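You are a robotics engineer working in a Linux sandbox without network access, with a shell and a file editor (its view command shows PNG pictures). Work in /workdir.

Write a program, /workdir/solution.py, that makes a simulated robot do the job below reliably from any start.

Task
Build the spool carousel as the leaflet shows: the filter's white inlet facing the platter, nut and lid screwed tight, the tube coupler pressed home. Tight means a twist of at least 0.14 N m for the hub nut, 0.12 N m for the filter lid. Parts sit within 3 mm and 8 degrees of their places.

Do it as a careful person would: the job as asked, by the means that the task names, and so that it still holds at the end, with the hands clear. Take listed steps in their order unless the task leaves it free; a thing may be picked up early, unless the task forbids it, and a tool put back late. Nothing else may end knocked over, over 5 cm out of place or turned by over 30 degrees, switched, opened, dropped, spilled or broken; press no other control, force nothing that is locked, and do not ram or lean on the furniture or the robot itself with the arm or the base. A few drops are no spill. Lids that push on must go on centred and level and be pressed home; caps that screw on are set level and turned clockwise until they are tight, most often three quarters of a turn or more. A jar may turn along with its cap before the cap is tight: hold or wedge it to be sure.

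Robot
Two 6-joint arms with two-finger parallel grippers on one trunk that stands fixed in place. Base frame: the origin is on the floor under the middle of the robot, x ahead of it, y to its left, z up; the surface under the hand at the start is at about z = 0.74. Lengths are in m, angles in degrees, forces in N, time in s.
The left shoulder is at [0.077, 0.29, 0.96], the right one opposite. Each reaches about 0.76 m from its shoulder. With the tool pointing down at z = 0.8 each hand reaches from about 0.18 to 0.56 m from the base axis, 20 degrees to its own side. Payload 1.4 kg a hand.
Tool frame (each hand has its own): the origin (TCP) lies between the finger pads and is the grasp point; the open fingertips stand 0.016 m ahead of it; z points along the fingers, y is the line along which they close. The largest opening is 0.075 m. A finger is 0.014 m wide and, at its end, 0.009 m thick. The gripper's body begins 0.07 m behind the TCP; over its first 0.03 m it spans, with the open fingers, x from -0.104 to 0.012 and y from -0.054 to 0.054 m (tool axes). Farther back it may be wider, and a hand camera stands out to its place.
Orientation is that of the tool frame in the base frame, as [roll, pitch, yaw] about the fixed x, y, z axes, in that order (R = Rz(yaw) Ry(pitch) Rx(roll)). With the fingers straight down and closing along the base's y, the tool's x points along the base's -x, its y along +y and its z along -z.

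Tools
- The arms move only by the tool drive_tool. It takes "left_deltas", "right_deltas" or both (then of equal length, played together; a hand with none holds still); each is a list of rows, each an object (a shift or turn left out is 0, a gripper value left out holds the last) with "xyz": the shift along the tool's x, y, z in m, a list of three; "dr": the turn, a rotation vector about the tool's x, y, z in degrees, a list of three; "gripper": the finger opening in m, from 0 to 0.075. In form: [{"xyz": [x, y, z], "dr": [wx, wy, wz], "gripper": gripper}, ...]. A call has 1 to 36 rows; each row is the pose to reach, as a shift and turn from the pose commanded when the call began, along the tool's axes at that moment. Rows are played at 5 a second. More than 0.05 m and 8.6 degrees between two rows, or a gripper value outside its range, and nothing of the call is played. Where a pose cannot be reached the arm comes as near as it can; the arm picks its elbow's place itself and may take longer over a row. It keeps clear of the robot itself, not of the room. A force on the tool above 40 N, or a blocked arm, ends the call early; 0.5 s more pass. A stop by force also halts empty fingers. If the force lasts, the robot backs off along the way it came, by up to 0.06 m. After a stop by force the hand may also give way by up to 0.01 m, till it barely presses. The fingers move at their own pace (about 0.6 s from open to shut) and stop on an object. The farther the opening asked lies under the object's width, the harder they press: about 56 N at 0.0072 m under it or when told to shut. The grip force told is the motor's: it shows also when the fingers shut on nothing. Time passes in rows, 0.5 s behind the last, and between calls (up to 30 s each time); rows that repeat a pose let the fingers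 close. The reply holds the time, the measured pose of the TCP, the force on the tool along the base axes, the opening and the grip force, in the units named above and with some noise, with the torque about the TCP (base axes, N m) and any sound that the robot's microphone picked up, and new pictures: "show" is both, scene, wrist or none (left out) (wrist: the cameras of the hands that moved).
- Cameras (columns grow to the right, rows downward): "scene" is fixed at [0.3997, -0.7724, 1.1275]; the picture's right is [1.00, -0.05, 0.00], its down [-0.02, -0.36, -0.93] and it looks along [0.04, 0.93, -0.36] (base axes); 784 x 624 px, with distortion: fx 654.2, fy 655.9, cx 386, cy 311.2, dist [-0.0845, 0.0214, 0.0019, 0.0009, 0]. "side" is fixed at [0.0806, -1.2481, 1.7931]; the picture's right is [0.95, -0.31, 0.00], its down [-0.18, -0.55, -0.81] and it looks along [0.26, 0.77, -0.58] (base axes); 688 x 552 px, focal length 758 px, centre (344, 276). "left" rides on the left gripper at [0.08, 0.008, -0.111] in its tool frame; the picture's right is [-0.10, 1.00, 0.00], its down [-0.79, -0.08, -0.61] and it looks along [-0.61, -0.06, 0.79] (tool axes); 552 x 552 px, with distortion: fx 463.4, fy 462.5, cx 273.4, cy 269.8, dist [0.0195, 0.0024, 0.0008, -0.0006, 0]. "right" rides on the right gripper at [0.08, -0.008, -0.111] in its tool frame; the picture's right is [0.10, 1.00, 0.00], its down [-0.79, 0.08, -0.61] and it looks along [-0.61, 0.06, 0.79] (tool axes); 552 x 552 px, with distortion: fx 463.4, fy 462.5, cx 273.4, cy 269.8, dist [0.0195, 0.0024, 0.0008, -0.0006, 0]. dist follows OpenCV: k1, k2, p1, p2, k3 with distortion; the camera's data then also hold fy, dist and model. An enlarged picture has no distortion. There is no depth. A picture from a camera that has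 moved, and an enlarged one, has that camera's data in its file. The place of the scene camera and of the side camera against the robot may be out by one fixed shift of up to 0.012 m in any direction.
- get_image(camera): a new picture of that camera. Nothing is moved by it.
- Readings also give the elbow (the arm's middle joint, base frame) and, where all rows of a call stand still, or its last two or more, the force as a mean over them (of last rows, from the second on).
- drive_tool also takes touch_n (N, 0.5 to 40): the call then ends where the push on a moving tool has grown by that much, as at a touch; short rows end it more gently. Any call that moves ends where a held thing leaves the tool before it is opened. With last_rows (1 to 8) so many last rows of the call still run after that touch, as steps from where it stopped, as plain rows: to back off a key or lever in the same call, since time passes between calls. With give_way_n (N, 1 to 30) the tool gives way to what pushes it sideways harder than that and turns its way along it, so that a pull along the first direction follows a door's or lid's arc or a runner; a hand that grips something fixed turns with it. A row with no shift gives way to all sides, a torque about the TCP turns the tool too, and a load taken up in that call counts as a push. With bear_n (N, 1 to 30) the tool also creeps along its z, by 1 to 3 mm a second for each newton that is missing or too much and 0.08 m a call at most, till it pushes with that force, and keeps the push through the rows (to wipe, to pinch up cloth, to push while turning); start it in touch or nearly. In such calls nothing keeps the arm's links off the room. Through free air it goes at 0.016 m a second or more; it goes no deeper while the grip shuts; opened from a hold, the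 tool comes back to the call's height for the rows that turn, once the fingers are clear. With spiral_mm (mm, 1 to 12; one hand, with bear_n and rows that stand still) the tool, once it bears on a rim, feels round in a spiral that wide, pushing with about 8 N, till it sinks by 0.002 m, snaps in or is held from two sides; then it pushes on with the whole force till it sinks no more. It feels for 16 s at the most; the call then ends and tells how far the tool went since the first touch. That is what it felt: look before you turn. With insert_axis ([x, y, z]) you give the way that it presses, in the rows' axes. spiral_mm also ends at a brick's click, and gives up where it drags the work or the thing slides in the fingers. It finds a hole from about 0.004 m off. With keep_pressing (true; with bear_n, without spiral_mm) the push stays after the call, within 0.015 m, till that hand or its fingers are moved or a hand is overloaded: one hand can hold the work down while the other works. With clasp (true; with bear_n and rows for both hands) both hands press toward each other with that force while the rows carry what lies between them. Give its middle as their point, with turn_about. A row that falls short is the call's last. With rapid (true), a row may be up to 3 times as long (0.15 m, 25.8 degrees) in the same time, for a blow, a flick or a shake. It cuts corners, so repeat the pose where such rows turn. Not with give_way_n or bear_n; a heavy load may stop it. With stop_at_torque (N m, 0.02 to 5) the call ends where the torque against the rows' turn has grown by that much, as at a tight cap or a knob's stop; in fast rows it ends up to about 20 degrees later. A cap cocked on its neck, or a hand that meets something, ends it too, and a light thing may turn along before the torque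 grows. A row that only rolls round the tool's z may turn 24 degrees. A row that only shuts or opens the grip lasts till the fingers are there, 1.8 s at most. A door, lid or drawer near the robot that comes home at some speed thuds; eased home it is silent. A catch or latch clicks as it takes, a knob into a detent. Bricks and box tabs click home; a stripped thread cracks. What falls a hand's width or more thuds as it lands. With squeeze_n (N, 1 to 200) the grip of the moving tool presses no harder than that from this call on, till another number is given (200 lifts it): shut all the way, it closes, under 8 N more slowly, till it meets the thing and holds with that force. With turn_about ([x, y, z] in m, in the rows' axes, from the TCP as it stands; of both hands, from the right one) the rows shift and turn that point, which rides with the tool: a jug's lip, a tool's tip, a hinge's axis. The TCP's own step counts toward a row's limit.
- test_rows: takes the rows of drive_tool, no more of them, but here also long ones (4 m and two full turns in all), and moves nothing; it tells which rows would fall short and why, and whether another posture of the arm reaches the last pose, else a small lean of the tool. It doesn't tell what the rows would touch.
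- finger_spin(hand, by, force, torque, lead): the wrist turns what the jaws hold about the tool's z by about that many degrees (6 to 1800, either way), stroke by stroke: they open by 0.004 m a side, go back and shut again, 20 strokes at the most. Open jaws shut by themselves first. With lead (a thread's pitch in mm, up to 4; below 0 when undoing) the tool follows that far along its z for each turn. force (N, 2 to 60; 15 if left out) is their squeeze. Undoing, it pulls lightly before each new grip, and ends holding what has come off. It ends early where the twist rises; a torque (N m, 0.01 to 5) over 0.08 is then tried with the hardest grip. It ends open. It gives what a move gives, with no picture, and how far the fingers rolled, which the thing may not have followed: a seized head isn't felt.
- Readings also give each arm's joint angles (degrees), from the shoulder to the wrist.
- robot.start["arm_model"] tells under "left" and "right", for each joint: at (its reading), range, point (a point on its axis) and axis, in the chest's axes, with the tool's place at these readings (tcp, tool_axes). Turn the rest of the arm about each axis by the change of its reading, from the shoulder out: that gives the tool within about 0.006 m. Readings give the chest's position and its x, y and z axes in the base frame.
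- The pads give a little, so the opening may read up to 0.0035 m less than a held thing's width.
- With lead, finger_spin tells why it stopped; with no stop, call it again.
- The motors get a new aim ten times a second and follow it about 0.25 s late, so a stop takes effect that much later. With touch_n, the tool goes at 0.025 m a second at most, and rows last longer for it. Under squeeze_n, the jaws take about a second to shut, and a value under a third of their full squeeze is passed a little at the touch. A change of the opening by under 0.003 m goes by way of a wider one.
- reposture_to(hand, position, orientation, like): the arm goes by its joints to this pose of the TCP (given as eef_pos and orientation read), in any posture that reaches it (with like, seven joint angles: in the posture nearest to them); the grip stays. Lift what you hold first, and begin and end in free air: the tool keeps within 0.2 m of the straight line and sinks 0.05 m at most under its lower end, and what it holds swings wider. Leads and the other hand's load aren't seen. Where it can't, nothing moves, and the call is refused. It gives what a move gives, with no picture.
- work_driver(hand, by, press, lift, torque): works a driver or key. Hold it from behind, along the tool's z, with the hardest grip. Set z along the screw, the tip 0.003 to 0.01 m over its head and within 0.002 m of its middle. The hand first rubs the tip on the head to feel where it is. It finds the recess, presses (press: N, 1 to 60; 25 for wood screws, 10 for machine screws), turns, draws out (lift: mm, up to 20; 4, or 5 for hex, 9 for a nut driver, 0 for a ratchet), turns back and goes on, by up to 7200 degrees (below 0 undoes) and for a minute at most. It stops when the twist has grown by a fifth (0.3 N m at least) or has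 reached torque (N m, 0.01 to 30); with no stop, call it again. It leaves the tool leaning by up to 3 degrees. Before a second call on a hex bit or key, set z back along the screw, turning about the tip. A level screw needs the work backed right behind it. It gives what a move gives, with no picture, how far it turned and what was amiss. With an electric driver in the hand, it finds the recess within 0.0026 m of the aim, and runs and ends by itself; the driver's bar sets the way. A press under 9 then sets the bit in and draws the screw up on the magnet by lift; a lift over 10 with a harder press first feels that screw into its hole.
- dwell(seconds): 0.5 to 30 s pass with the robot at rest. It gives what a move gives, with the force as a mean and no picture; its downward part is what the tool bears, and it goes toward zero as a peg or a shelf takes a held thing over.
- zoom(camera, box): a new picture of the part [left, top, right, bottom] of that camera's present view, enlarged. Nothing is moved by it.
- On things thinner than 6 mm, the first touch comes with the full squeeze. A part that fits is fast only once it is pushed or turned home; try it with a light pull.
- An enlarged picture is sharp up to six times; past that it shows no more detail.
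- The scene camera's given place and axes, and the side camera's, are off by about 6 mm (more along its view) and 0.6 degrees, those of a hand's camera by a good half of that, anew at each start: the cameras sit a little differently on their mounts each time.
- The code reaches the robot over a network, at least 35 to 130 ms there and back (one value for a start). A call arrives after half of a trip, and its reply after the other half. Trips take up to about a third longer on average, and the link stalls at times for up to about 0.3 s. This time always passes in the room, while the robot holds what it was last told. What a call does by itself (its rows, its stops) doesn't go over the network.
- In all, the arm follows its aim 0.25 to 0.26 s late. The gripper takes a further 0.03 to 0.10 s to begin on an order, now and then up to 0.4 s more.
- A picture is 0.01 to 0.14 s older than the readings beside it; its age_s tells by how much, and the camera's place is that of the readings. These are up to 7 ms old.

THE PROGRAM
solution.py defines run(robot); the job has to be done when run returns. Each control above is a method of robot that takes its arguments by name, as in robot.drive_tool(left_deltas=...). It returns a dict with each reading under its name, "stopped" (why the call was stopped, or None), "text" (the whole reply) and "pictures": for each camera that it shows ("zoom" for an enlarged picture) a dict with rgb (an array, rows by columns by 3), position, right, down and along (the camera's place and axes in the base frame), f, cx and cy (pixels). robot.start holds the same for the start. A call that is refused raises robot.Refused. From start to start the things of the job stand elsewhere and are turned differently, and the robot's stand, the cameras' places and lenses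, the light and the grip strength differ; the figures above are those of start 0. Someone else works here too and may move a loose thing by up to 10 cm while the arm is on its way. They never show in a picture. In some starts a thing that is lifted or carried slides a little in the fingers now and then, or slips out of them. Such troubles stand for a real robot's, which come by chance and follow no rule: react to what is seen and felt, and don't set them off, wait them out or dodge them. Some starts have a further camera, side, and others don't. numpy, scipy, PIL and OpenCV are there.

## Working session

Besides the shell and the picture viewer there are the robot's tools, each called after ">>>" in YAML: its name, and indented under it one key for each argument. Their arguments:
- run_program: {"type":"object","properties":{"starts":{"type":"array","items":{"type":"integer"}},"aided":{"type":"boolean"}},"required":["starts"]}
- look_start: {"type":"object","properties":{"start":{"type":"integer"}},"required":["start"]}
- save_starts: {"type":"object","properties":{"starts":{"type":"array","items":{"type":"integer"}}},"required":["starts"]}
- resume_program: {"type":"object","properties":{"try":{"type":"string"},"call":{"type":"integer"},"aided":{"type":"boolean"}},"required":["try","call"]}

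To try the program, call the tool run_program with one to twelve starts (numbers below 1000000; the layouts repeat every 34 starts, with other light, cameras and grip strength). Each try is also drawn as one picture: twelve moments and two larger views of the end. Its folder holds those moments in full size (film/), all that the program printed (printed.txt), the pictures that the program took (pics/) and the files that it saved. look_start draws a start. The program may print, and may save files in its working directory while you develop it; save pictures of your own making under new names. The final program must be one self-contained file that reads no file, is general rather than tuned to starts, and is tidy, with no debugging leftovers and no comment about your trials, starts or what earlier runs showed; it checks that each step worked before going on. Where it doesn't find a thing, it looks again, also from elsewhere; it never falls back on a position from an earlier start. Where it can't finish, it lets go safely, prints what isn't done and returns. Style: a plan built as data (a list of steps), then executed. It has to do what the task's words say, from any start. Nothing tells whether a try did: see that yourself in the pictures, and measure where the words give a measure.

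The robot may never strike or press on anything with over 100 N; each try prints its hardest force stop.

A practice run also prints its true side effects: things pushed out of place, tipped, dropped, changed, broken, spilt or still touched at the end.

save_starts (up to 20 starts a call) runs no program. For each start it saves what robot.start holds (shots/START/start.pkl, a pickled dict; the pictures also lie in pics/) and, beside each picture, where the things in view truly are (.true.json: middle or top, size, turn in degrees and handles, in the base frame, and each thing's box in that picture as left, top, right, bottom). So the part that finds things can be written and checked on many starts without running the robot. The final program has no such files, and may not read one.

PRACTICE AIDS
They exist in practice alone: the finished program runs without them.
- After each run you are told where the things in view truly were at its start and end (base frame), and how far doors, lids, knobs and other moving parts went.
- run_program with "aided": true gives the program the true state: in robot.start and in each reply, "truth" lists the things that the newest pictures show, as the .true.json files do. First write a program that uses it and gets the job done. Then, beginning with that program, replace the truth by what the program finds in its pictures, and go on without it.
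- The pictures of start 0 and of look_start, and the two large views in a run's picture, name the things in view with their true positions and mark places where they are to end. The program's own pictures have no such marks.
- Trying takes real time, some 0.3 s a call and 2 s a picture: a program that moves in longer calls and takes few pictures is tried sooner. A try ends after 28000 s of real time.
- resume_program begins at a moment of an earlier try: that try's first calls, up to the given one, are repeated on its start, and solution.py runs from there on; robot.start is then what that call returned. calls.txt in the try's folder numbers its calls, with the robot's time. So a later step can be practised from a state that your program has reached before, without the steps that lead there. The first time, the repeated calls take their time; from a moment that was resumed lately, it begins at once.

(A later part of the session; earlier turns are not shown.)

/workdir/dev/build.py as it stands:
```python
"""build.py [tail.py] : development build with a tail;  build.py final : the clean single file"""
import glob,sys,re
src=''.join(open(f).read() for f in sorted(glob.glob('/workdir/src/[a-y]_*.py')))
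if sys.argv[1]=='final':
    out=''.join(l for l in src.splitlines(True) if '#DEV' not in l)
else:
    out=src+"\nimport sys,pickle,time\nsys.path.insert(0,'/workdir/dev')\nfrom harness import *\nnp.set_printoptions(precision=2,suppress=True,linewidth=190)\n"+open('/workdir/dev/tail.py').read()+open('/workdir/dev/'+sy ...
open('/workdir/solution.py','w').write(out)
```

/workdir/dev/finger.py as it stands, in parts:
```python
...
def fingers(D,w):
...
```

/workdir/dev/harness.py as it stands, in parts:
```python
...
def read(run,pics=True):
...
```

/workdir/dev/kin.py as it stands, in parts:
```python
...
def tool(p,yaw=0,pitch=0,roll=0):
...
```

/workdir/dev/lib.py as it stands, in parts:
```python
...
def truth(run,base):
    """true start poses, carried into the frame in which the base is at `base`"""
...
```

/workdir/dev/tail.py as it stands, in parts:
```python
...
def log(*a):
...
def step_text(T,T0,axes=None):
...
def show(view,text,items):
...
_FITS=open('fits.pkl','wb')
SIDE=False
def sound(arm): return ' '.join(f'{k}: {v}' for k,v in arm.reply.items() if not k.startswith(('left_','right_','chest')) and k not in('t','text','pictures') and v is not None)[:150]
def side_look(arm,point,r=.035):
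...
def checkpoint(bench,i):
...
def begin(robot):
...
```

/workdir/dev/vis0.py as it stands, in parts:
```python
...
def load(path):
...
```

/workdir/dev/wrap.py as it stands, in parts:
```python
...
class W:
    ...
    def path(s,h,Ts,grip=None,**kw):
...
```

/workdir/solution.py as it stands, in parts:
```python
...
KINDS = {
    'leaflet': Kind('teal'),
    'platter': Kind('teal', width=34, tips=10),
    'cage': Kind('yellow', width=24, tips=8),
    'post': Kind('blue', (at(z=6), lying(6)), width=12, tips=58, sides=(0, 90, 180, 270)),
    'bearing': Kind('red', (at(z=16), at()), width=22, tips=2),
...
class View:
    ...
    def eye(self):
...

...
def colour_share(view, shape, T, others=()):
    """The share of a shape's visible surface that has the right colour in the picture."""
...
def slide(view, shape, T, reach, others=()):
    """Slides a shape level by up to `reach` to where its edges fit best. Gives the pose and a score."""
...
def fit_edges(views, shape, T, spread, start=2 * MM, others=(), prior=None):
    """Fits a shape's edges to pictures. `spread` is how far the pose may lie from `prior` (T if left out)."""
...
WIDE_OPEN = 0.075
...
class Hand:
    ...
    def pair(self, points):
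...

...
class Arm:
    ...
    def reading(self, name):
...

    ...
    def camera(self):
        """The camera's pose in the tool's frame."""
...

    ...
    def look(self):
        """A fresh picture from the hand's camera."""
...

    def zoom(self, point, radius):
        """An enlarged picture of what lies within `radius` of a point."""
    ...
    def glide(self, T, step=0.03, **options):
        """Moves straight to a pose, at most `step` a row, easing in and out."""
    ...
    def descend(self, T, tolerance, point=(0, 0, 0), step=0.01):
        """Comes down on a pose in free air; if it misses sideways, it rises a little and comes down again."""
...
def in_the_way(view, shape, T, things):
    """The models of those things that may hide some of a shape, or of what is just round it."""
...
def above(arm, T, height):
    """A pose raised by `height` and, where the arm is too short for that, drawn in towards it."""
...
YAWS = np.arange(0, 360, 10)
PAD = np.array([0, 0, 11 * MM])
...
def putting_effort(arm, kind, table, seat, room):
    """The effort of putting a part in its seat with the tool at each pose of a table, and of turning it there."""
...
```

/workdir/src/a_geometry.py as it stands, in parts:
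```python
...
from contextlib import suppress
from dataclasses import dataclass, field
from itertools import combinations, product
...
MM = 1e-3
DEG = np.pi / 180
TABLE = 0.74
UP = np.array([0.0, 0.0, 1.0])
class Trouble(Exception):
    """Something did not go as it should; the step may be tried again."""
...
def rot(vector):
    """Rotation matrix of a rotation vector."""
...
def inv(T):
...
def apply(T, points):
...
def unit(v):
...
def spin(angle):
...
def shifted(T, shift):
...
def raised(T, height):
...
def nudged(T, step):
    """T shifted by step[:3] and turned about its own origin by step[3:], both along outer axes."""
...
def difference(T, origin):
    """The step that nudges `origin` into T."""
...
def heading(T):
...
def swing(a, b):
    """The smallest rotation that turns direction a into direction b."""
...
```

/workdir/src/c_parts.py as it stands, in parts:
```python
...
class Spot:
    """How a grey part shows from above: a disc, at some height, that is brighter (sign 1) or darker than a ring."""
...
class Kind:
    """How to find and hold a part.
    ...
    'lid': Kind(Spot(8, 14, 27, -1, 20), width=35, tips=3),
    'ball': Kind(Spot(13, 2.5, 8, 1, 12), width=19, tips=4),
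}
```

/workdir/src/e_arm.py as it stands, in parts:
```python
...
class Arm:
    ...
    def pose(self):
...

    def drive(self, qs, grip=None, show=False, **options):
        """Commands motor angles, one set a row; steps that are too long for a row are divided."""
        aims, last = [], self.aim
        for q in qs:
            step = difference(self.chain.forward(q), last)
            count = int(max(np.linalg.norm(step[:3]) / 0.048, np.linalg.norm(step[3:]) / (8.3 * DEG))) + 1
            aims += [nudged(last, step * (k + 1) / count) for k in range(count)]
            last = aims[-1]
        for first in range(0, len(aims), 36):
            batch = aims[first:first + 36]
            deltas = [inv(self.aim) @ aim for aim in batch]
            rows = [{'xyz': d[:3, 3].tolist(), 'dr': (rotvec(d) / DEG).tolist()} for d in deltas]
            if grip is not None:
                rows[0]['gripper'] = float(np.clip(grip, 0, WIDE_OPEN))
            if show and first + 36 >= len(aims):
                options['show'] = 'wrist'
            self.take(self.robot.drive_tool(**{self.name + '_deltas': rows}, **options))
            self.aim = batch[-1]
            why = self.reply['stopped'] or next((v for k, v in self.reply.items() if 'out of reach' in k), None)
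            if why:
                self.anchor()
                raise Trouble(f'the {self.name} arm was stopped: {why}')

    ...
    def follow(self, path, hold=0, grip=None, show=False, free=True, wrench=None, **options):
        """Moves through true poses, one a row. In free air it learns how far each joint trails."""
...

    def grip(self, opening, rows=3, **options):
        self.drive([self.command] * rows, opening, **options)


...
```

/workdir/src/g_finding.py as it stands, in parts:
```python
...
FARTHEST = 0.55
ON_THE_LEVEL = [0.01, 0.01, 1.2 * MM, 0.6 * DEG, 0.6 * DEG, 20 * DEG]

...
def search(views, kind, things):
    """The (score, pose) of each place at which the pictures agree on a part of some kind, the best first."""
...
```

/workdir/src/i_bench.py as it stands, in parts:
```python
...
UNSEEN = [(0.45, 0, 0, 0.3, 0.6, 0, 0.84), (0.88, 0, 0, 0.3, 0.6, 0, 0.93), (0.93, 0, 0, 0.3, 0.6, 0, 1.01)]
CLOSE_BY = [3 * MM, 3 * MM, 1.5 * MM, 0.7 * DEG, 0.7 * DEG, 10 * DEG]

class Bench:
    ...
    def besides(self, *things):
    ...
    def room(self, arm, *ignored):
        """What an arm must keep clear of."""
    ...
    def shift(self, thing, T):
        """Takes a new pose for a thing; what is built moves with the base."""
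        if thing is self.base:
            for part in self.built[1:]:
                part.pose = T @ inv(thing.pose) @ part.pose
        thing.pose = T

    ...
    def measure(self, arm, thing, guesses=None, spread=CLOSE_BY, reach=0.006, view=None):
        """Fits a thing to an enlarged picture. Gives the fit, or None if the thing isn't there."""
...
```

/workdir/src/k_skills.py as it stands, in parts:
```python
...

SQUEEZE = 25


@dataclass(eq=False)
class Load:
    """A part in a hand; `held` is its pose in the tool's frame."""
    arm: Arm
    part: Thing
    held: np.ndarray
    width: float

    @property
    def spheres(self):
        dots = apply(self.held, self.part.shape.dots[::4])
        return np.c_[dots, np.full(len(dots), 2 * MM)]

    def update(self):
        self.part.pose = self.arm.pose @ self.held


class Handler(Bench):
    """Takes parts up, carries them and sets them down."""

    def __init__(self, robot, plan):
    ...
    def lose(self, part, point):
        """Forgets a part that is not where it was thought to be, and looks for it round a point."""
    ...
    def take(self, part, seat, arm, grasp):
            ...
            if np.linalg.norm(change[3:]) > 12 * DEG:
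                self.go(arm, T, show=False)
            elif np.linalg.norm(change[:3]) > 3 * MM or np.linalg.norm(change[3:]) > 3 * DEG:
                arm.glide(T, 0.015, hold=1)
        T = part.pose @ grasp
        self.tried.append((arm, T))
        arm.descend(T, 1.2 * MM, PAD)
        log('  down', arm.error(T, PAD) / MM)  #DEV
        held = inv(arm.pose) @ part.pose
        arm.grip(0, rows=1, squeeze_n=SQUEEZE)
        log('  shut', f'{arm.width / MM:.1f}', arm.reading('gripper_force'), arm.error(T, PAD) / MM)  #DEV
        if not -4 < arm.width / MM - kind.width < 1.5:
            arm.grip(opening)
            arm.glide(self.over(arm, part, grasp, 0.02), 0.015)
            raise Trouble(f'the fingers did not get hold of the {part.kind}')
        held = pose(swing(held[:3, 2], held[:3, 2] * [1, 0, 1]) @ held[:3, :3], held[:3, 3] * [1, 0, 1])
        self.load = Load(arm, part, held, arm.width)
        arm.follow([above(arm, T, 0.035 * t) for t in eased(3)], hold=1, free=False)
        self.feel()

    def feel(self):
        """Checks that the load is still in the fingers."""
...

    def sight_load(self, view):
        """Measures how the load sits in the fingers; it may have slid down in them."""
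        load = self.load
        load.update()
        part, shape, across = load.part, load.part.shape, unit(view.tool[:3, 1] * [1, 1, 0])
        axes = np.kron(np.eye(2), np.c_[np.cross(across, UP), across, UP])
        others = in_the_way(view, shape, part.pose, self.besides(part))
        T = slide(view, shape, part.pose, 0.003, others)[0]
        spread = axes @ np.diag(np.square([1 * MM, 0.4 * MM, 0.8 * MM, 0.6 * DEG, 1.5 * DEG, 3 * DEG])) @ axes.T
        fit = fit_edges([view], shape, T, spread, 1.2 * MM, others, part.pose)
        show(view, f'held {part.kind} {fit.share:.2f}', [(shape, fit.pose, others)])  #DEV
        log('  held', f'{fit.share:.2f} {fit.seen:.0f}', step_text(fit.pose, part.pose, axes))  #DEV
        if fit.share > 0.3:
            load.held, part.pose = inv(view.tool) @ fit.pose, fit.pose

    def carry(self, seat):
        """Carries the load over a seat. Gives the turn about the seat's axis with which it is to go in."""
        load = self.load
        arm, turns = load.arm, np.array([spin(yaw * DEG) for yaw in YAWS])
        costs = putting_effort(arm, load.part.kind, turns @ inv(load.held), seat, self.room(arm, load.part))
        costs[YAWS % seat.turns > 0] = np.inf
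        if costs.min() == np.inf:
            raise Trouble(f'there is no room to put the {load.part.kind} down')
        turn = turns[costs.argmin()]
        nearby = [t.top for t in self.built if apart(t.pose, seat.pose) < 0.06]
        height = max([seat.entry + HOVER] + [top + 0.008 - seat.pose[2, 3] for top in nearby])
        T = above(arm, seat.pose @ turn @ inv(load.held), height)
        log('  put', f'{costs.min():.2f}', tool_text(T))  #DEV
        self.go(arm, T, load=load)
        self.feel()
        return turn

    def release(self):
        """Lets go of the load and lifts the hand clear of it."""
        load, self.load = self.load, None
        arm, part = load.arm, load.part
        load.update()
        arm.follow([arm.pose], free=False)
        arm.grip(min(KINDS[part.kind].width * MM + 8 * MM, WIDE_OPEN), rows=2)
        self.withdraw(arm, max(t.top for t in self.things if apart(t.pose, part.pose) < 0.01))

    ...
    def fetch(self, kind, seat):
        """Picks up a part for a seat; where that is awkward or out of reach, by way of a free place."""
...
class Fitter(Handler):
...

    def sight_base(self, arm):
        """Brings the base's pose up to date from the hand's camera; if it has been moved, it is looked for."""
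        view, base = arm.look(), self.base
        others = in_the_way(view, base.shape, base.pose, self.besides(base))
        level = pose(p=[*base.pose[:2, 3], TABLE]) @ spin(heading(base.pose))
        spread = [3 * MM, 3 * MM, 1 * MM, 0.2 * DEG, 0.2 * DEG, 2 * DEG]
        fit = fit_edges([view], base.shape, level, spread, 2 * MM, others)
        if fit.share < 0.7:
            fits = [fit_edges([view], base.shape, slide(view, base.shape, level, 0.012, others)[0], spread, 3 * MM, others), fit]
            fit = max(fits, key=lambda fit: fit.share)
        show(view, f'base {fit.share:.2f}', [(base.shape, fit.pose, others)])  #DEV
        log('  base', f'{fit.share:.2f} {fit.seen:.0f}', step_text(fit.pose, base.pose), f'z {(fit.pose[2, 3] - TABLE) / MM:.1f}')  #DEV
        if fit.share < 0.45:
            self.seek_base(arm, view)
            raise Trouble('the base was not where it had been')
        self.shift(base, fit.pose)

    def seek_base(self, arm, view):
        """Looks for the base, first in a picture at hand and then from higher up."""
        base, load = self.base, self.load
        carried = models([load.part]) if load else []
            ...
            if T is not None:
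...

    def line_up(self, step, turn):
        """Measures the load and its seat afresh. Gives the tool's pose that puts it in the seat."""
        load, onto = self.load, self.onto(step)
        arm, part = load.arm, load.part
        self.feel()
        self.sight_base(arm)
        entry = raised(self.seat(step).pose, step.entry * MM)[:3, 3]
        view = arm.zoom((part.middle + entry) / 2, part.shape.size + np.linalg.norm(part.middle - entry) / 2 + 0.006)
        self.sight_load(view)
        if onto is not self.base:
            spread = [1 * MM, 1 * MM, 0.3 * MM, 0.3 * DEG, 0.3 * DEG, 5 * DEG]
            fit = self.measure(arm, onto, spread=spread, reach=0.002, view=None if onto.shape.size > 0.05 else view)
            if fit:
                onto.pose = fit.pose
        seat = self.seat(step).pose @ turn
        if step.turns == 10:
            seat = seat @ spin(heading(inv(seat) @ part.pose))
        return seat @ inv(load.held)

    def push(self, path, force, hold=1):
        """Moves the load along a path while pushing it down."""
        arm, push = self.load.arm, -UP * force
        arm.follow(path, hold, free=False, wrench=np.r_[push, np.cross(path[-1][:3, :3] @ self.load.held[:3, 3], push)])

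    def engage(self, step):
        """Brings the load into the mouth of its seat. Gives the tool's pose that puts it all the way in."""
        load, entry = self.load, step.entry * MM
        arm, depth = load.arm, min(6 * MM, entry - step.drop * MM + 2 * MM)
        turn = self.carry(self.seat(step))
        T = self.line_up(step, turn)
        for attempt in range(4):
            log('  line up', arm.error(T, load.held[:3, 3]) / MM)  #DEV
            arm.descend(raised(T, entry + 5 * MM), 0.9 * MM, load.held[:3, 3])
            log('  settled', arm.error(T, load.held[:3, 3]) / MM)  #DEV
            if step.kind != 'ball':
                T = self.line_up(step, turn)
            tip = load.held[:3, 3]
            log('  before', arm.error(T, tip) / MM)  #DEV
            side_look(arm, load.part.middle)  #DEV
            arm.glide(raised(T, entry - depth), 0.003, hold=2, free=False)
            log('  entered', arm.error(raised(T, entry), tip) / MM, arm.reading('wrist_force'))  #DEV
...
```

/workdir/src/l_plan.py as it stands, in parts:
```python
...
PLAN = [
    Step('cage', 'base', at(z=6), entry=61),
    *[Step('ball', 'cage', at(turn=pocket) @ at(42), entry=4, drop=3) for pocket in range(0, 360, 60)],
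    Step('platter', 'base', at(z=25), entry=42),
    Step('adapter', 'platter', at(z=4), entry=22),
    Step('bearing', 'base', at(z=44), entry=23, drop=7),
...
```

View /workdir/tmp/m.png

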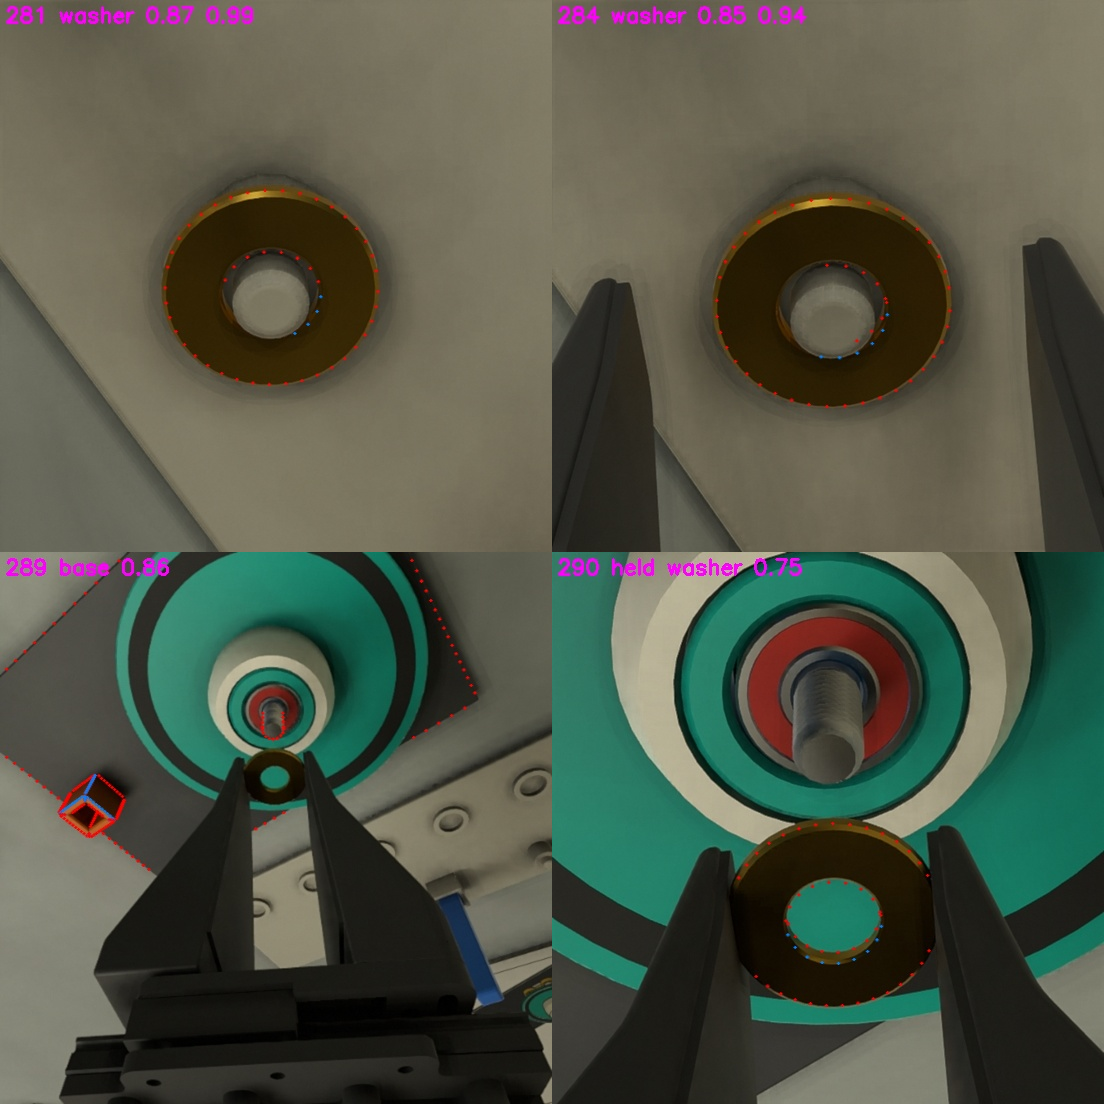

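```bash
cd /workdir && export OMP_NUM_THREADS=1 && cat > dev/an10.py <<'E'
from lib import *
run=sys.argv[1]
s=int(re.search(r'start(\d+)',run).group(1))%34
th=json.load(open(f'/workdir/shots/{s}/pics/000_scene.true.json'))['things']
for t in th:
    if len(sys.argv)>2: print({k:v for k,v in t.items() if k not in('box',)})
f=open(f'/workdir/runs/{run}/fits.pkl','rb');E=[]
while True:
    try:E.append(pickle.load(f))
    except EOFError:break
B=[e['poses'][0][1] for e in E if e['text'].startswith('base')]
b=pose(rot(UP*np.median([heading(x) for x in B])),np.median([x[:3,3] for x in B],0));b[2,3]=TABLE
TR=truth(run,b);print('base',b[:3,3]/MM,heading(b)/DEG,th[0]['centre'],th[0]['yaw'])
for e in E:
    k,T,_=e['poses'][0]
    if k in('base',None) or e['text'].startswith('held'):continue
    c=[(np.linalg.norm(T[:2,3]-t[:2,3]),t) for n,t,_ in TR if n==k]
    if c:
        d,t=min(c,key=lambda x:x[0])
        if d<.012: print(e['n'],e['text'],(T[:3,3]-t[:3,3])/MM,'sight',unit(T[:3,3]-e['place'][:3,3]))
E
cd dev && python3 an10.py 019_start3 1 | cut -c1-220
```

```text
{'name': 'carousel base', 'centre': [0.368, 0.1, 0.773], 'size': [0.212, 0.144, 0.067], 'yaw': -87.0, 'tilt': 0, 'foot_top_z': [0.74, 0.807]}
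{'name': 'ball cage', 'centre': [0.292, 0.416, 0.749], 'size': [0.111, 0.1, 0.018], 'yaw': -137.0, 'tilt': 0, 'foot_top_z': [0.74, 0.757]}
{'name': 'steel ball', 'centre': [0.528, 0.087, 0.755], 'size': [0.019, 0.019, 0.019], 'yaw': -41.0, 'tilt': 0, 'foot_top_z': [0.746, 0.765]}
{'name': 'steel ball', 'centre': [0.55, -0.024, 0.749], 'size': [0.019, 0.019, 0.019], 'yaw': 157.0, 'tilt': 0, 'foot_top_z': [0.74, 0.759]}
{'name': 'steel ball', 'centre': [0.444, -0.17, 0.749], 'size': [0.019, 0.019, 0.019], 'yaw': 165.0, 'tilt': 0, 'foot_top_z': [0.74, 0.759]}
{'name': 'steel ball', 'centre': [0.419, -0.04, 0.749], 'size': [0.019, 0.019, 0.019], 'yaw': -122.0, 'tilt': 0, 'foot_top_z': [0.74, 0.759]}
{'name': 'steel ball', 'centre': [0.259, -0.107, 0.749], 'size': [0.019, 0.019, 0.019], 'yaw': -74.0, 'tilt': 0, 'foot_top_z': [0.74, 0.759]}
{'name': 'steel ball', 'centre': [0.482, 0.075, 0.755], 'size': [0.019, 0.019, 0.019], 'yaw': -147.0, 'tilt': 0, 'foot_top_z': [0.746, 0.765]}
{'name': 'spool platter', 'centre': [0.47, 0.466, 0.753], 'size': [0.13, 0.13, 0.026], 'yaw': -9.0, 'tilt': 0, 'foot_top_z': [0.74, 0.766]}
{'name': 'ball bearing', 'centre': [0.55, 0.264, 0.759], 'size': [0.022, 0.022, 0.007], 'yaw': -90.0, 'tilt': 0, 'foot_top_z': [0.756, 0.763]}
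{'name': 'hub adapter', 'centre': [0.425, -0.108, 0.751], 'size': [0.051, 0.051, 0.022], 'yaw': 90.0, 'tilt': 0, 'foot_top_z': [0.74, 0.762]}
{'name': 'brass washer', 'centre': [0.55, 0.209, 0.757], 'size': [0.02, 0.02, 0.002], 'yaw': -90.0, 'tilt': 0, 'foot_top_z': [0.756, 0.758]}
{'name': 'filter post', 'centre': [0.55, 0.149, 0.786], 'size': [0.012, 0.012, 0.08], 'yaw': -90.0, 'tilt': 0, 'foot_top_z': [0.746, 0.826]}
{'name': 'filter housing', 'centre': [0.319, -0.157, 0.759], 'size': [0.04, 0.032, 0.038], 'yaw': 33.0, 'tilt': 0, 'foot_top_z': [0.74, 0.778]}
{'name': 'felt wiper', 'centre': [0.355, -0.094, 0.749], 'size': [0.02, 0.02, 0.019], 'yaw': -8.0, 'tilt': 0, 'foot_top_z': [0.74, 0.759]}
{'name': 'hub nut', 'centre': [0.577, -0.109, 0.746], 'size': [0.028, 0.028, 0.012], 'yaw': 1.0, 'tilt': 0, 'foot_top_z': [0.74, 0.752]}
base [356.42 132.23 740.  ] -86.61558579081662 [0.368, 0.1, 0.773] -87.0
41 cage 0.84 0.99 [0.92 2.01 0.52] sight [ 0.29  0.1  -0.95]
44 cage 0.83 0.99 [1.08 2.39 0.33] sight [ 0.31  0.1  -0.94]
63 ball 0.76 1.00 [-0.23 -0.34 -1.59] sight [-0.03 -0.46 -0.89]
66 ball 0.92 1.00 [-0.26 -1.1  -3.53] sight [-0.04 -0.51 -0.86]
84 ball 0.31 1.00 [-1.56  0.93 -1.38] sight [ 0.25  0.19 -0.95]
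87 ball 1.00 1.00 [-0.47  0.1  -1.73] sight [ 0.27  0.17 -0.95]
108 ball 1.00 1.00 [ 0.94 -0.79 -1.16] sight [-0.21 -0.17 -0.96]
111 ball 1.00 1.00 [ 0.78 -0.75 -1.31] sight [-0.19 -0.16 -0.97]
131 ball 0.88 1.00 [-2.69 -2.5  -1.87] sight [ 0.27  0.12 -0.95]
134 ball 0.96 1.00 [-2.36 -3.48 -1.96] sight [ 0.31  0.13 -0.94]
154 ball 1.00 1.00 [ 0.67 -0.53 -1.22] sight [-0.21 -0.17 -0.96]
157 ball 1.00 1.00 [ 0.49  0.17 -1.32] sight [-0.23 -0.21 -0.95]
176 ball 0.38 1.00 [ 1.25  0.72 -1.75] sight [-0.18  0.15 -0.97]
179 ball 0.42 1.00 [ 1.33  1.07 -2.75] sight [-0.17  0.1  -0.98]
200 platter 0.81 0.97 [ 0.28  1.13 -0.71] sight [ 0.34 -0.04 -0.94]
203 platter 0.82 0.96 [ 0.58  0.99 -0.74] sight [ 0.37 -0.05 -0.93]
228 adapter 0.80 0.99 [-0.87 -1.08 -2.17] sight [ 0.24  0.19 -0.95]
231 adapter 0.82 0.99 [-0.49 -1.94 -2.5 ] sight [ 0.27  0.18 -0.95]
255 bearing 0.87 0.98 [ 0.61  0.63 -1.54] sight [ 0.51 -0.04 -0.86]
258 bearing 0.96 0.98 [ 0.62  0.44 -2.08] sight [ 0.56 -0.04 -0.83]
281 washer 0.87 0.99 [ 0.63 -0.14 -3.98] sight [ 0.21  0.41 -0.89]
284 washer 0.85 0.94 [ 0.72  2.2  -3.65] sight [ 0.2   0.45 -0.87]
306 post 0.83 0.99 [ 0.4   2.74 -3.6 ] sight [ 0.04  0.29 -0.96]
309 post 0.77 0.98 [ 0.28  2.22 -3.74] sight [ 0.05  0.3  -0.95]
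336 housing 0.81 0.99 [ 0.97  3.04 -1.86] sight [ 0.05  0.27 -0.96]
339 housing 0.89 0.99 [ 1.34  2.19 -1.84] sight [ 0.07  0.3  -0.95]
364 felt 0.97 0.99 [ 0.01 -0.02 -1.9 ] sight [ 0.21 -0.42 -0.88]
367 felt 1.00 0.99 [ 0.13  0.37 -1.98] sight [ 0.23 -0.45 -0.86]
```

```bash
cd /workdir
python3 - <<'E'
import re
def sub(f,a,b,n=1):
    s=open(f).read();assert s.count(a)>=1,(f,a);open(f,'w').write(s.replace(a,b,n))
sub('src/g_finding.py',"ON_THE_LEVEL = [0.01, 0.01, 1.2 * MM, 0.6 * DEG, 0.6 * DEG, 20 * DEG]","ON_THE_LEVEL = [0.01, 0.01, 1e-6, 1e-5, 1e-5, 20 * DEG]")
sub('src/i_bench.py',"CLOSE_BY = [3 * MM, 3 * MM, 1.5 * MM, 0.7 * DEG, 0.7 * DEG, 10 * DEG]","CLOSE_BY = [3 * MM, 3 * MM, 0.3 * MM, 0.3 * DEG, 0.3 * DEG, 10 * DEG]")
sub('src/e_arm.py','''    def grip(self, opening, rows=3, **options):
        self.drive([self.command] * rows, opening, **options)
''','''    def grip(self, opening, **options):
        """Eases the joints, so that the tool stays where it is, and then moves the fingers."""
        self.follow([self.pose], hold=1, grip=opening, free=False, grip_row=1, **options)
''')
sub('src/e_arm.py',"def drive(self, qs, grip=None, show=False, **options):","def drive(self, qs, grip=None, show=False, grip_row=0, **options):")
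sub('src/e_arm.py',"rows[0]['gripper']","rows[-grip_row]['gripper']")
sub('src/c_parts.py',"'ball': Kind(Spot(13, 2.5, 8, 1, 12), width=19, tips=4)","'ball': Kind(Spot(13, 2.5, 8, 1, 12), width=19, tips=4.5)")
E
grep -n "grip(" src/*.py
```

```text
src/e_arm.py:232:    def grip(self, opening, **options):
src/k_skills.py:84:                arm.grip(opening, rows=1, squeeze_n=SQUEEZE)
src/k_skills.py:96:        arm.grip(0, rows=1, squeeze_n=SQUEEZE)
src/k_skills.py:99:            arm.grip(opening)
src/k_skills.py:154:        arm.grip(min(KINDS[part.kind].width * MM + 8 * MM, WIDE_OPEN), rows=2)
```

```bash
cd /workdir && python3 - <<'E'
s=open('src/k_skills.py').read()
def sub(a,b):
    global s
    assert s.count(a)==1,a;s=s.replace(a,b)
sub('''    """A part in a hand; `held` is its pose in the tool's frame."""
    arm: Arm
    part: Thing
    held: np.ndarray
    width: float
''','''    """A part in a hand. In the tool's frame, `held` is its pose as last seen and `expected` as known otherwise."""
    arm: Arm
    part: Thing
    held: np.ndarray
    expected: np.ndarray
    width: float
''')
sub('''    def update(self):
        self.part.pose = self.arm.pose @ self.held
''','''    def update(self):
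        self.part.pose = self.arm.pose @ self.held

    def error(self, T):
        """How far the part is from where it would be with the tool at T."""
        return self.arm.error(T, self.held[:3, 3])
''')
sub("arm.grip(opening, rows=1, squeeze_n=SQUEEZE)","arm.grip(opening, squeeze_n=SQUEEZE)")
sub('''        held = inv(arm.pose) @ part.pose
        arm.grip(0, rows=1, squeeze_n=SQUEEZE)
''','''        before = arm.pose
        arm.grip(0, squeeze_n=SQUEEZE)
''')
sub('''        held = pose(swing(held[:3, 2], held[:3, 2] * [1, 0, 1]) @ held[:3, :3], held[:3, 3] * [1, 0, 1])
        self.load = Load(arm, part, held, arm.width)
''','''        held = inv(nudged(before, difference(arm.pose, before) / 2)) @ part.pose
        held = pose(swing(held[:3, 2], held[:3, 2] * [1, 0, 1]) @ held[:3, :3], held[:3, 3] * [1, 0, 1])
        self.load = Load(arm, part, held, held, arm.width)
''')
a=s.index("    def sight_load(self, view):");b=s.index("    def carry(self, seat):")
s=s[:a]+'''    def sight_load(self, view):
        """Measures how the load sits in the fingers; it may have slid or tipped in them."""
        load = self.load
        load.update()
        part, shape, across = load.part, load.part.shape, unit(view.tool[:3, 1] * [1, 1, 0])
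        axes = np.kron(np.eye(2), np.c_[np.cross(across, UP), across, UP])
        firm, loose = (axes @ np.diag(np.square(np.r_[np.array(shifts) * MM, np.array(turns) * DEG])) @ axes.T
                       for shifts, turns in (((0.8, 0.4, 0.6), (0.6, 1.5, 3)), ((2.5, 0.4, 4), (1, 6, 4))))
        others, expected = in_the_way(view, shape, part.pose, self.besides(part)), view.tool @ load.expected
        fit = fit_edges([view], shape, slide(view, shape, part.pose, 0.003, others)[0], firm, 1.2 * MM, others, expected)
        moved = np.linalg.norm(fit.pose[:3, 3] - expected[:3, 3]) > 2.5 * MM
        log('  held', f'{fit.share:.2f} {fit.seen:.0f}', step_text(fit.pose, expected, axes))  #DEV
        if moved or fit.share < 0.62:
            pad = apply(view.tool, PAD)
            guesses = [raised(nudged(pose(p=pad), np.r_[0, 0, 0, across * tilt * DEG]) @ shifted(expected, -pad), -sink * MM)
                       for sink in (-4, 0, 4, 8, 12) for tilt in (-10, 0, 10)]
            tried = sorted((slide(view, shape, T, 0.005, others) for T in guesses), key=lambda pair: -pair[1])
            slid = max((fit_edges([view], shape, T, loose, 1.5 * MM, others, expected) for T, _ in tried[:4]), key=lambda fit: fit.share)
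            log('  slid', f'{slid.share:.2f} {slid.seen:.0f}', step_text(slid.pose, expected, axes))  #DEV
            if slid.share > max(0.45, fit.share + (-0.02 if moved else 0.08)):
                fit, load.expected = slid, inv(view.tool) @ slid.pose
        show(view, f'held {part.kind} {fit.share:.2f}', [(shape, fit.pose, others)])  #DEV
        if fit.share < 0.3:
            raise Misfit(f'the {part.kind} does not sit in the fingers as it should')
        load.held, part.pose = inv(view.tool) @ fit.pose, fit.pose

'''+s[b:]
sub('''        costs = putting_effort(arm, load.part.kind, turns @ inv(load.held), seat, self.room(arm, load.part))
        costs[YAWS % seat.turns > 0] = np.inf
        if costs.min() == np.inf:
            raise Trouble(f'there is no room to put the {load.part.kind} down')
''','''        costs = putting_effort(arm, load.part.kind, turns @ inv(load.held), replace(seat, drop=seat.drop + 1.5 * MM), self.room(arm, load.part))
        costs[YAWS % seat.turns > 0] = np.inf
        if costs.min() == np.inf:
            raise Misfit(f'there is no room to put the {load.part.kind} down')
''')
sub('''        arm.follow([arm.pose], free=False)
        arm.grip(min(KINDS[part.kind].width * MM + 8 * MM, WIDE_OPEN), rows=2)
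''','''        arm.grip(min(KINDS[part.kind].width * MM + 8 * MM, WIDE_OPEN))
''')
sub('''SQUEEZE = 25
''','''SQUEEZE = 25


class Misfit(Trouble):
    """The load cannot go to its seat the way it is held."""
''')
a=s.index("    def sight_base(self, arm):");b=s.index("    def seek_base(self, arm, view):")
s=s[:a]+'''    def sight_base(self, view, *enlarged):
        """Brings the base's pose up to date from pictures taken in one place; if it has been moved, it is looked for."""
        base = self.base
        others = in_the_way(view, base.shape, base.pose, self.besides(base))
        level = pose(p=[*base.pose[:2, 3], TABLE]) @ spin(heading(base.pose))
        spread = [3 * MM, 3 * MM, 0.8 * MM, 0.2 * DEG, 0.2 * DEG, 2 * DEG]
        fit = fit_edges([view], base.shape, level, spread, 2 * MM, others)
        if fit.share < 0.7:
            fits = [fit_edges([view], base.shape, slide(view, base.shape, level, 0.012, others)[0], spread, 3 * MM, others), fit]
            fit = max(fits, key=lambda fit: fit.share)
        show(view, f'base {fit.share:.2f}', [(base.shape, fit.pose, others)])  #DEV
        log('  base', f'{fit.share:.2f} {fit.seen:.0f}', step_text(fit.pose, base.pose), f'z {(fit.pose[2, 3] - TABLE) / MM:.1f}')  #DEV
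        if fit.share < 0.45:
            self.seek_base(self.working, view)
            raise Trouble('the base was not where it had been')
        if enlarged:
            wide = fit  #DEV
            fit = fit_edges([view, *enlarged], base.shape, fit.pose, spread, 0.6 * MM, others, level)
            log('  close', f'{fit.share:.2f} {fit.seen:.0f}', step_text(fit.pose, wide.pose))  #DEV
        self.shift(base, fit.pose)

'''+s[b:]
a=s.index("    def line_up(self, step, turn):")
s=s[:a]+'''    def line_up(self, step, turn):
        """Measures the load and its seat afresh. Gives the tool's pose that puts it in the seat."""
        load, onto = self.load, self.onto(step)
        arm, part = load.arm, load.part
        self.feel()
        wide, entry = arm.look(), raised(self.seat(step).pose, step.entry * MM)[:3, 3]
        view = arm.zoom((part.middle + entry) / 2, part.shape.size + np.linalg.norm(part.middle - entry) / 2 + 0.006)
        self.sight_load(view)
        self.sight_base(wide, view)
        if onto is not self.base:
            spread = [1 * MM, 1 * MM, 0.2 * MM, 0.3 * DEG, 0.3 * DEG, 5 * DEG]
            fit = self.measure(arm, onto, spread=spread, reach=0.002, view=None if onto.shape.size > 0.05 else view)
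            if fit:
                self.shift(onto, fit.pose)
        seat = self.seat(step).pose @ turn
        if step.turns == 10:
            seat = seat @ spin(heading(inv(seat) @ part.pose))
        return seat @ inv(load.held)

    def push(self, path, force, hold=1, **options):
        """Moves the load along a path while pushing it down."""
        arm, push = self.load.arm, -UP * force
        arm.follow(path, hold, free=False, wrench=np.r_[push, np.cross(path[-1][:3, :3] @ self.load.held[:3, 3], push)], **options)

    def press(self, T, force):
        """Presses the load towards a tool pose, harder and harder, and eases off again."""
        load = self.load
        for push in [*np.arange(3, force, 4), force, force, 0]:
            if load.error(T)[2] < -4 * MM:
                raise Trouble(f'nothing bears the {load.part.kind}')
            self.push([raised(T, load.error(T)[2])], push)
            log('  press', push, load.error(T) / MM, load.arm.reading('wrist_force'), sound(load.arm))  #DEV

    def sink(self, T, height, pace):
        """Lowers the load to some height above its seat. Tells whether it got there."""
        load = self.load
        load.arm.glide(raised(T, height), pace, hold=2, free=False)
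        log(f'  sunk to {height / MM:.0f}:', load.error(T) / MM, load.arm.reading('wrist_force'), sound(load.arm))  #DEV
        return load.error(T)[2] < height + 2.5 * MM

    def peck(self, step, T):
        """One attempt to get the load from just above the mouth of its seat into it."""
        load, entry, drop = self.load, step.entry * MM, step.drop * MM
        first = max(entry - 6 * MM, drop)
        if step.twist:
            self.sink(T, entry - 8 * MM, 0.003)
            return self.screw(step, T)
        arrived = self.sink(T, first, 0.003) and (first == drop or self.sink(T, drop, 0.008))
        if step.press and load.error(T)[2] < max(entry - 3 * MM, 8 * MM):
            self.press(T, step.press)
            return load.error(T)[2] < 2 * MM
        if not arrived and load.error(T)[2] < entry - 4 * MM:
            self.press(T, 6)
            self.sink(T, drop, 0.004)
        return load.error(T)[2] < drop + (4.5 if step.kind == 'ball' else 2.5) * MM

    def insert(self, step):
        """Puts the load in its seat. A miss tells how high it sits in the fingers, which pictures tell less well."""
        load, entry = self.load, step.entry * MM
        arm = load.arm
        turn = self.carry(self.seat(step))
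        for _ in range(5):
            T = self.line_up(step, turn)
            arm.descend(raised(T, entry + 5 * MM), 1.2 * MM, load.held[:3, 3])
            log('  settled', load.error(T) / MM)  #DEV
            T = self.line_up(step, turn)
            log('  before', load.error(T) / MM)  #DEV
            side_look(arm, load.part.middle)  #DEV
            if self.peck(step, T):
                return
            side_look(arm, load.part.middle)  #DEV
            excess, sight = entry - 0.5 * MM - load.error(T)[2], arm.camera[:3, 3] - load.held[:3, 3]
            if abs(excess) < 5 * MM:
                load.expected = load.held = shifted(load.held, 0.7 * excess * sight / (arm.pose[2, :3] @ sight))
            arm.goal = arm.pose
            arm.glide(above(arm, T, entry + 0.014), 0.008, hold=2, free=False, show=True)
        raise Misfit(f'the {step.kind} does not go in')

    def inspect(self, step, part):
        """Looks whether a part that has been let go sits in its place."""
        arm, shape = self.working, part.shape
        part.pose = self.seat(step).pose @ spin(heading(inv(self.seat(step).pose) @ part.pose))
        self.built.append(part)
        try:
            self.sight_base(arm.look())
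        finally:
            self.built.remove(part)
        view, seat = arm.zoom(raised(part.pose, 0.004)[:3, 3] + shape.middle, shape.size + 0.014), part.pose
        others = in_the_way(view, shape, seat, self.besides(part))
        spread = [0.6 * MM, 0.6 * MM, 8 * MM, 2 * DEG, 2 * DEG, 10 * DEG]
        starts = [slide(view, shape, raised(seat, rise * MM), 0.002, others)[0] for rise in (0, 3, 7, 12)]
        fit = max((fit_edges([view], shape, T, spread, 1.5 * MM, others, seat) for T in starts), key=lambda fit: fit.share)
        colours = colour_share(view, shape, fit.pose, others) if part.kind != 'ball' else 1.0
        show(view, f'check {part.kind} {fit.share:.2f} {colours:.2f}', [(shape, fit.pose, others)])  #DEV
        log('  check', f'{fit.share:.2f} {colours:.2f} {fit.seen:.0f}', step_text(fit.pose, seat))  #DEV
        side_look(arm, part.middle)  #DEV
        if fit.share < 0.4 or colours < 0.6:
            self.lose(part, part.middle)
            raise Trouble(f'the {part.kind} did not stay in its place')
        if fit.pose[2, 3] - seat[2, 3] > 2.5 * MM:
            part.pose = fit.pose
            raise Trouble(f'the {part.kind} stands too high')
        part.pose = seat @ spin(heading(inv(seat) @ fit.pose))
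        self.built.append(part)

    def perform(self, step):
        self.tried = []
        for _ in range(6):
            try:
                if self.load is None:
                    self.fetch(step.kind, self.seat(step))
                part = self.load.part
                self.insert(step)
                self.feel()
                self.release()
                return self.inspect(step, part)
            except Trouble as trouble:
                log('TROUBLE', trouble)  #DEV
                if not RETRY: raise  #DEV
        raise Trouble(f'the {step.kind} is not in its place')

    def screw(self, step, T):
        raise NotImplementedError
'''
open('src/k_skills.py','w').write(s)
def sub2(f,a,b):
    t=open(f).read();assert t.count(a)==1,(f,a);open(f,'w').write(t.replace(a,b))
sub2('src/a_geometry.py','from dataclasses import dataclass, field','from dataclasses import dataclass, replace')
sub2('src/i_bench.py','''        """Takes a new pose for a thing; what is built moves with the base."""
        if thing is self.base:
            for part in self.built[1:]:
                part.pose = T @ inv(thing.pose) @ part.pose
''','''        """Takes a new pose for a thing; what is built moves with the base, and the balls with their cage."""
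        for part in self.built[1:]:
            if thing is self.base or (thing.kind, part.kind) == ('cage', 'ball'):
                part.pose = T @ inv(thing.pose) @ part.pose
''')
sub2('src/l_plan.py',"entry=4, drop=3)","entry=4, drop=3.5)")
sub2('dev/tail.py',"SIDE=False","SIDE=False;RETRY=True")
sub2('dev/tail.py',"if not k.startswith(('left_','right_','chest'))","if not k.startswith(('left','right','chest'))")
E
cat > dev/t1.py <<'E'
SIDE=True;RETRY=False
def run(robot):
    bench,first=begin(robot)
    try:
        for i,step in list(enumerate(PLAN))[first:]:
            checkpoint(bench,i)
            if step.kind=='nut': continue
            if step.kind=='lid': break
            for k in range(3):
                try: bench.perform(step);break
                except Trouble as t:
                    if 'where it had' not in str(t) and 'slipped' not in str(t): raise
    except Exception: log(traceback.format_exc());print(traceback.format_exc()[-300:])
E
python3 dev/build.py t1.py && python3 -m pyflakes solution.py 2>/dev/null | grep -v "harness\|may be undefined" | head
```

```text
(no output)
```

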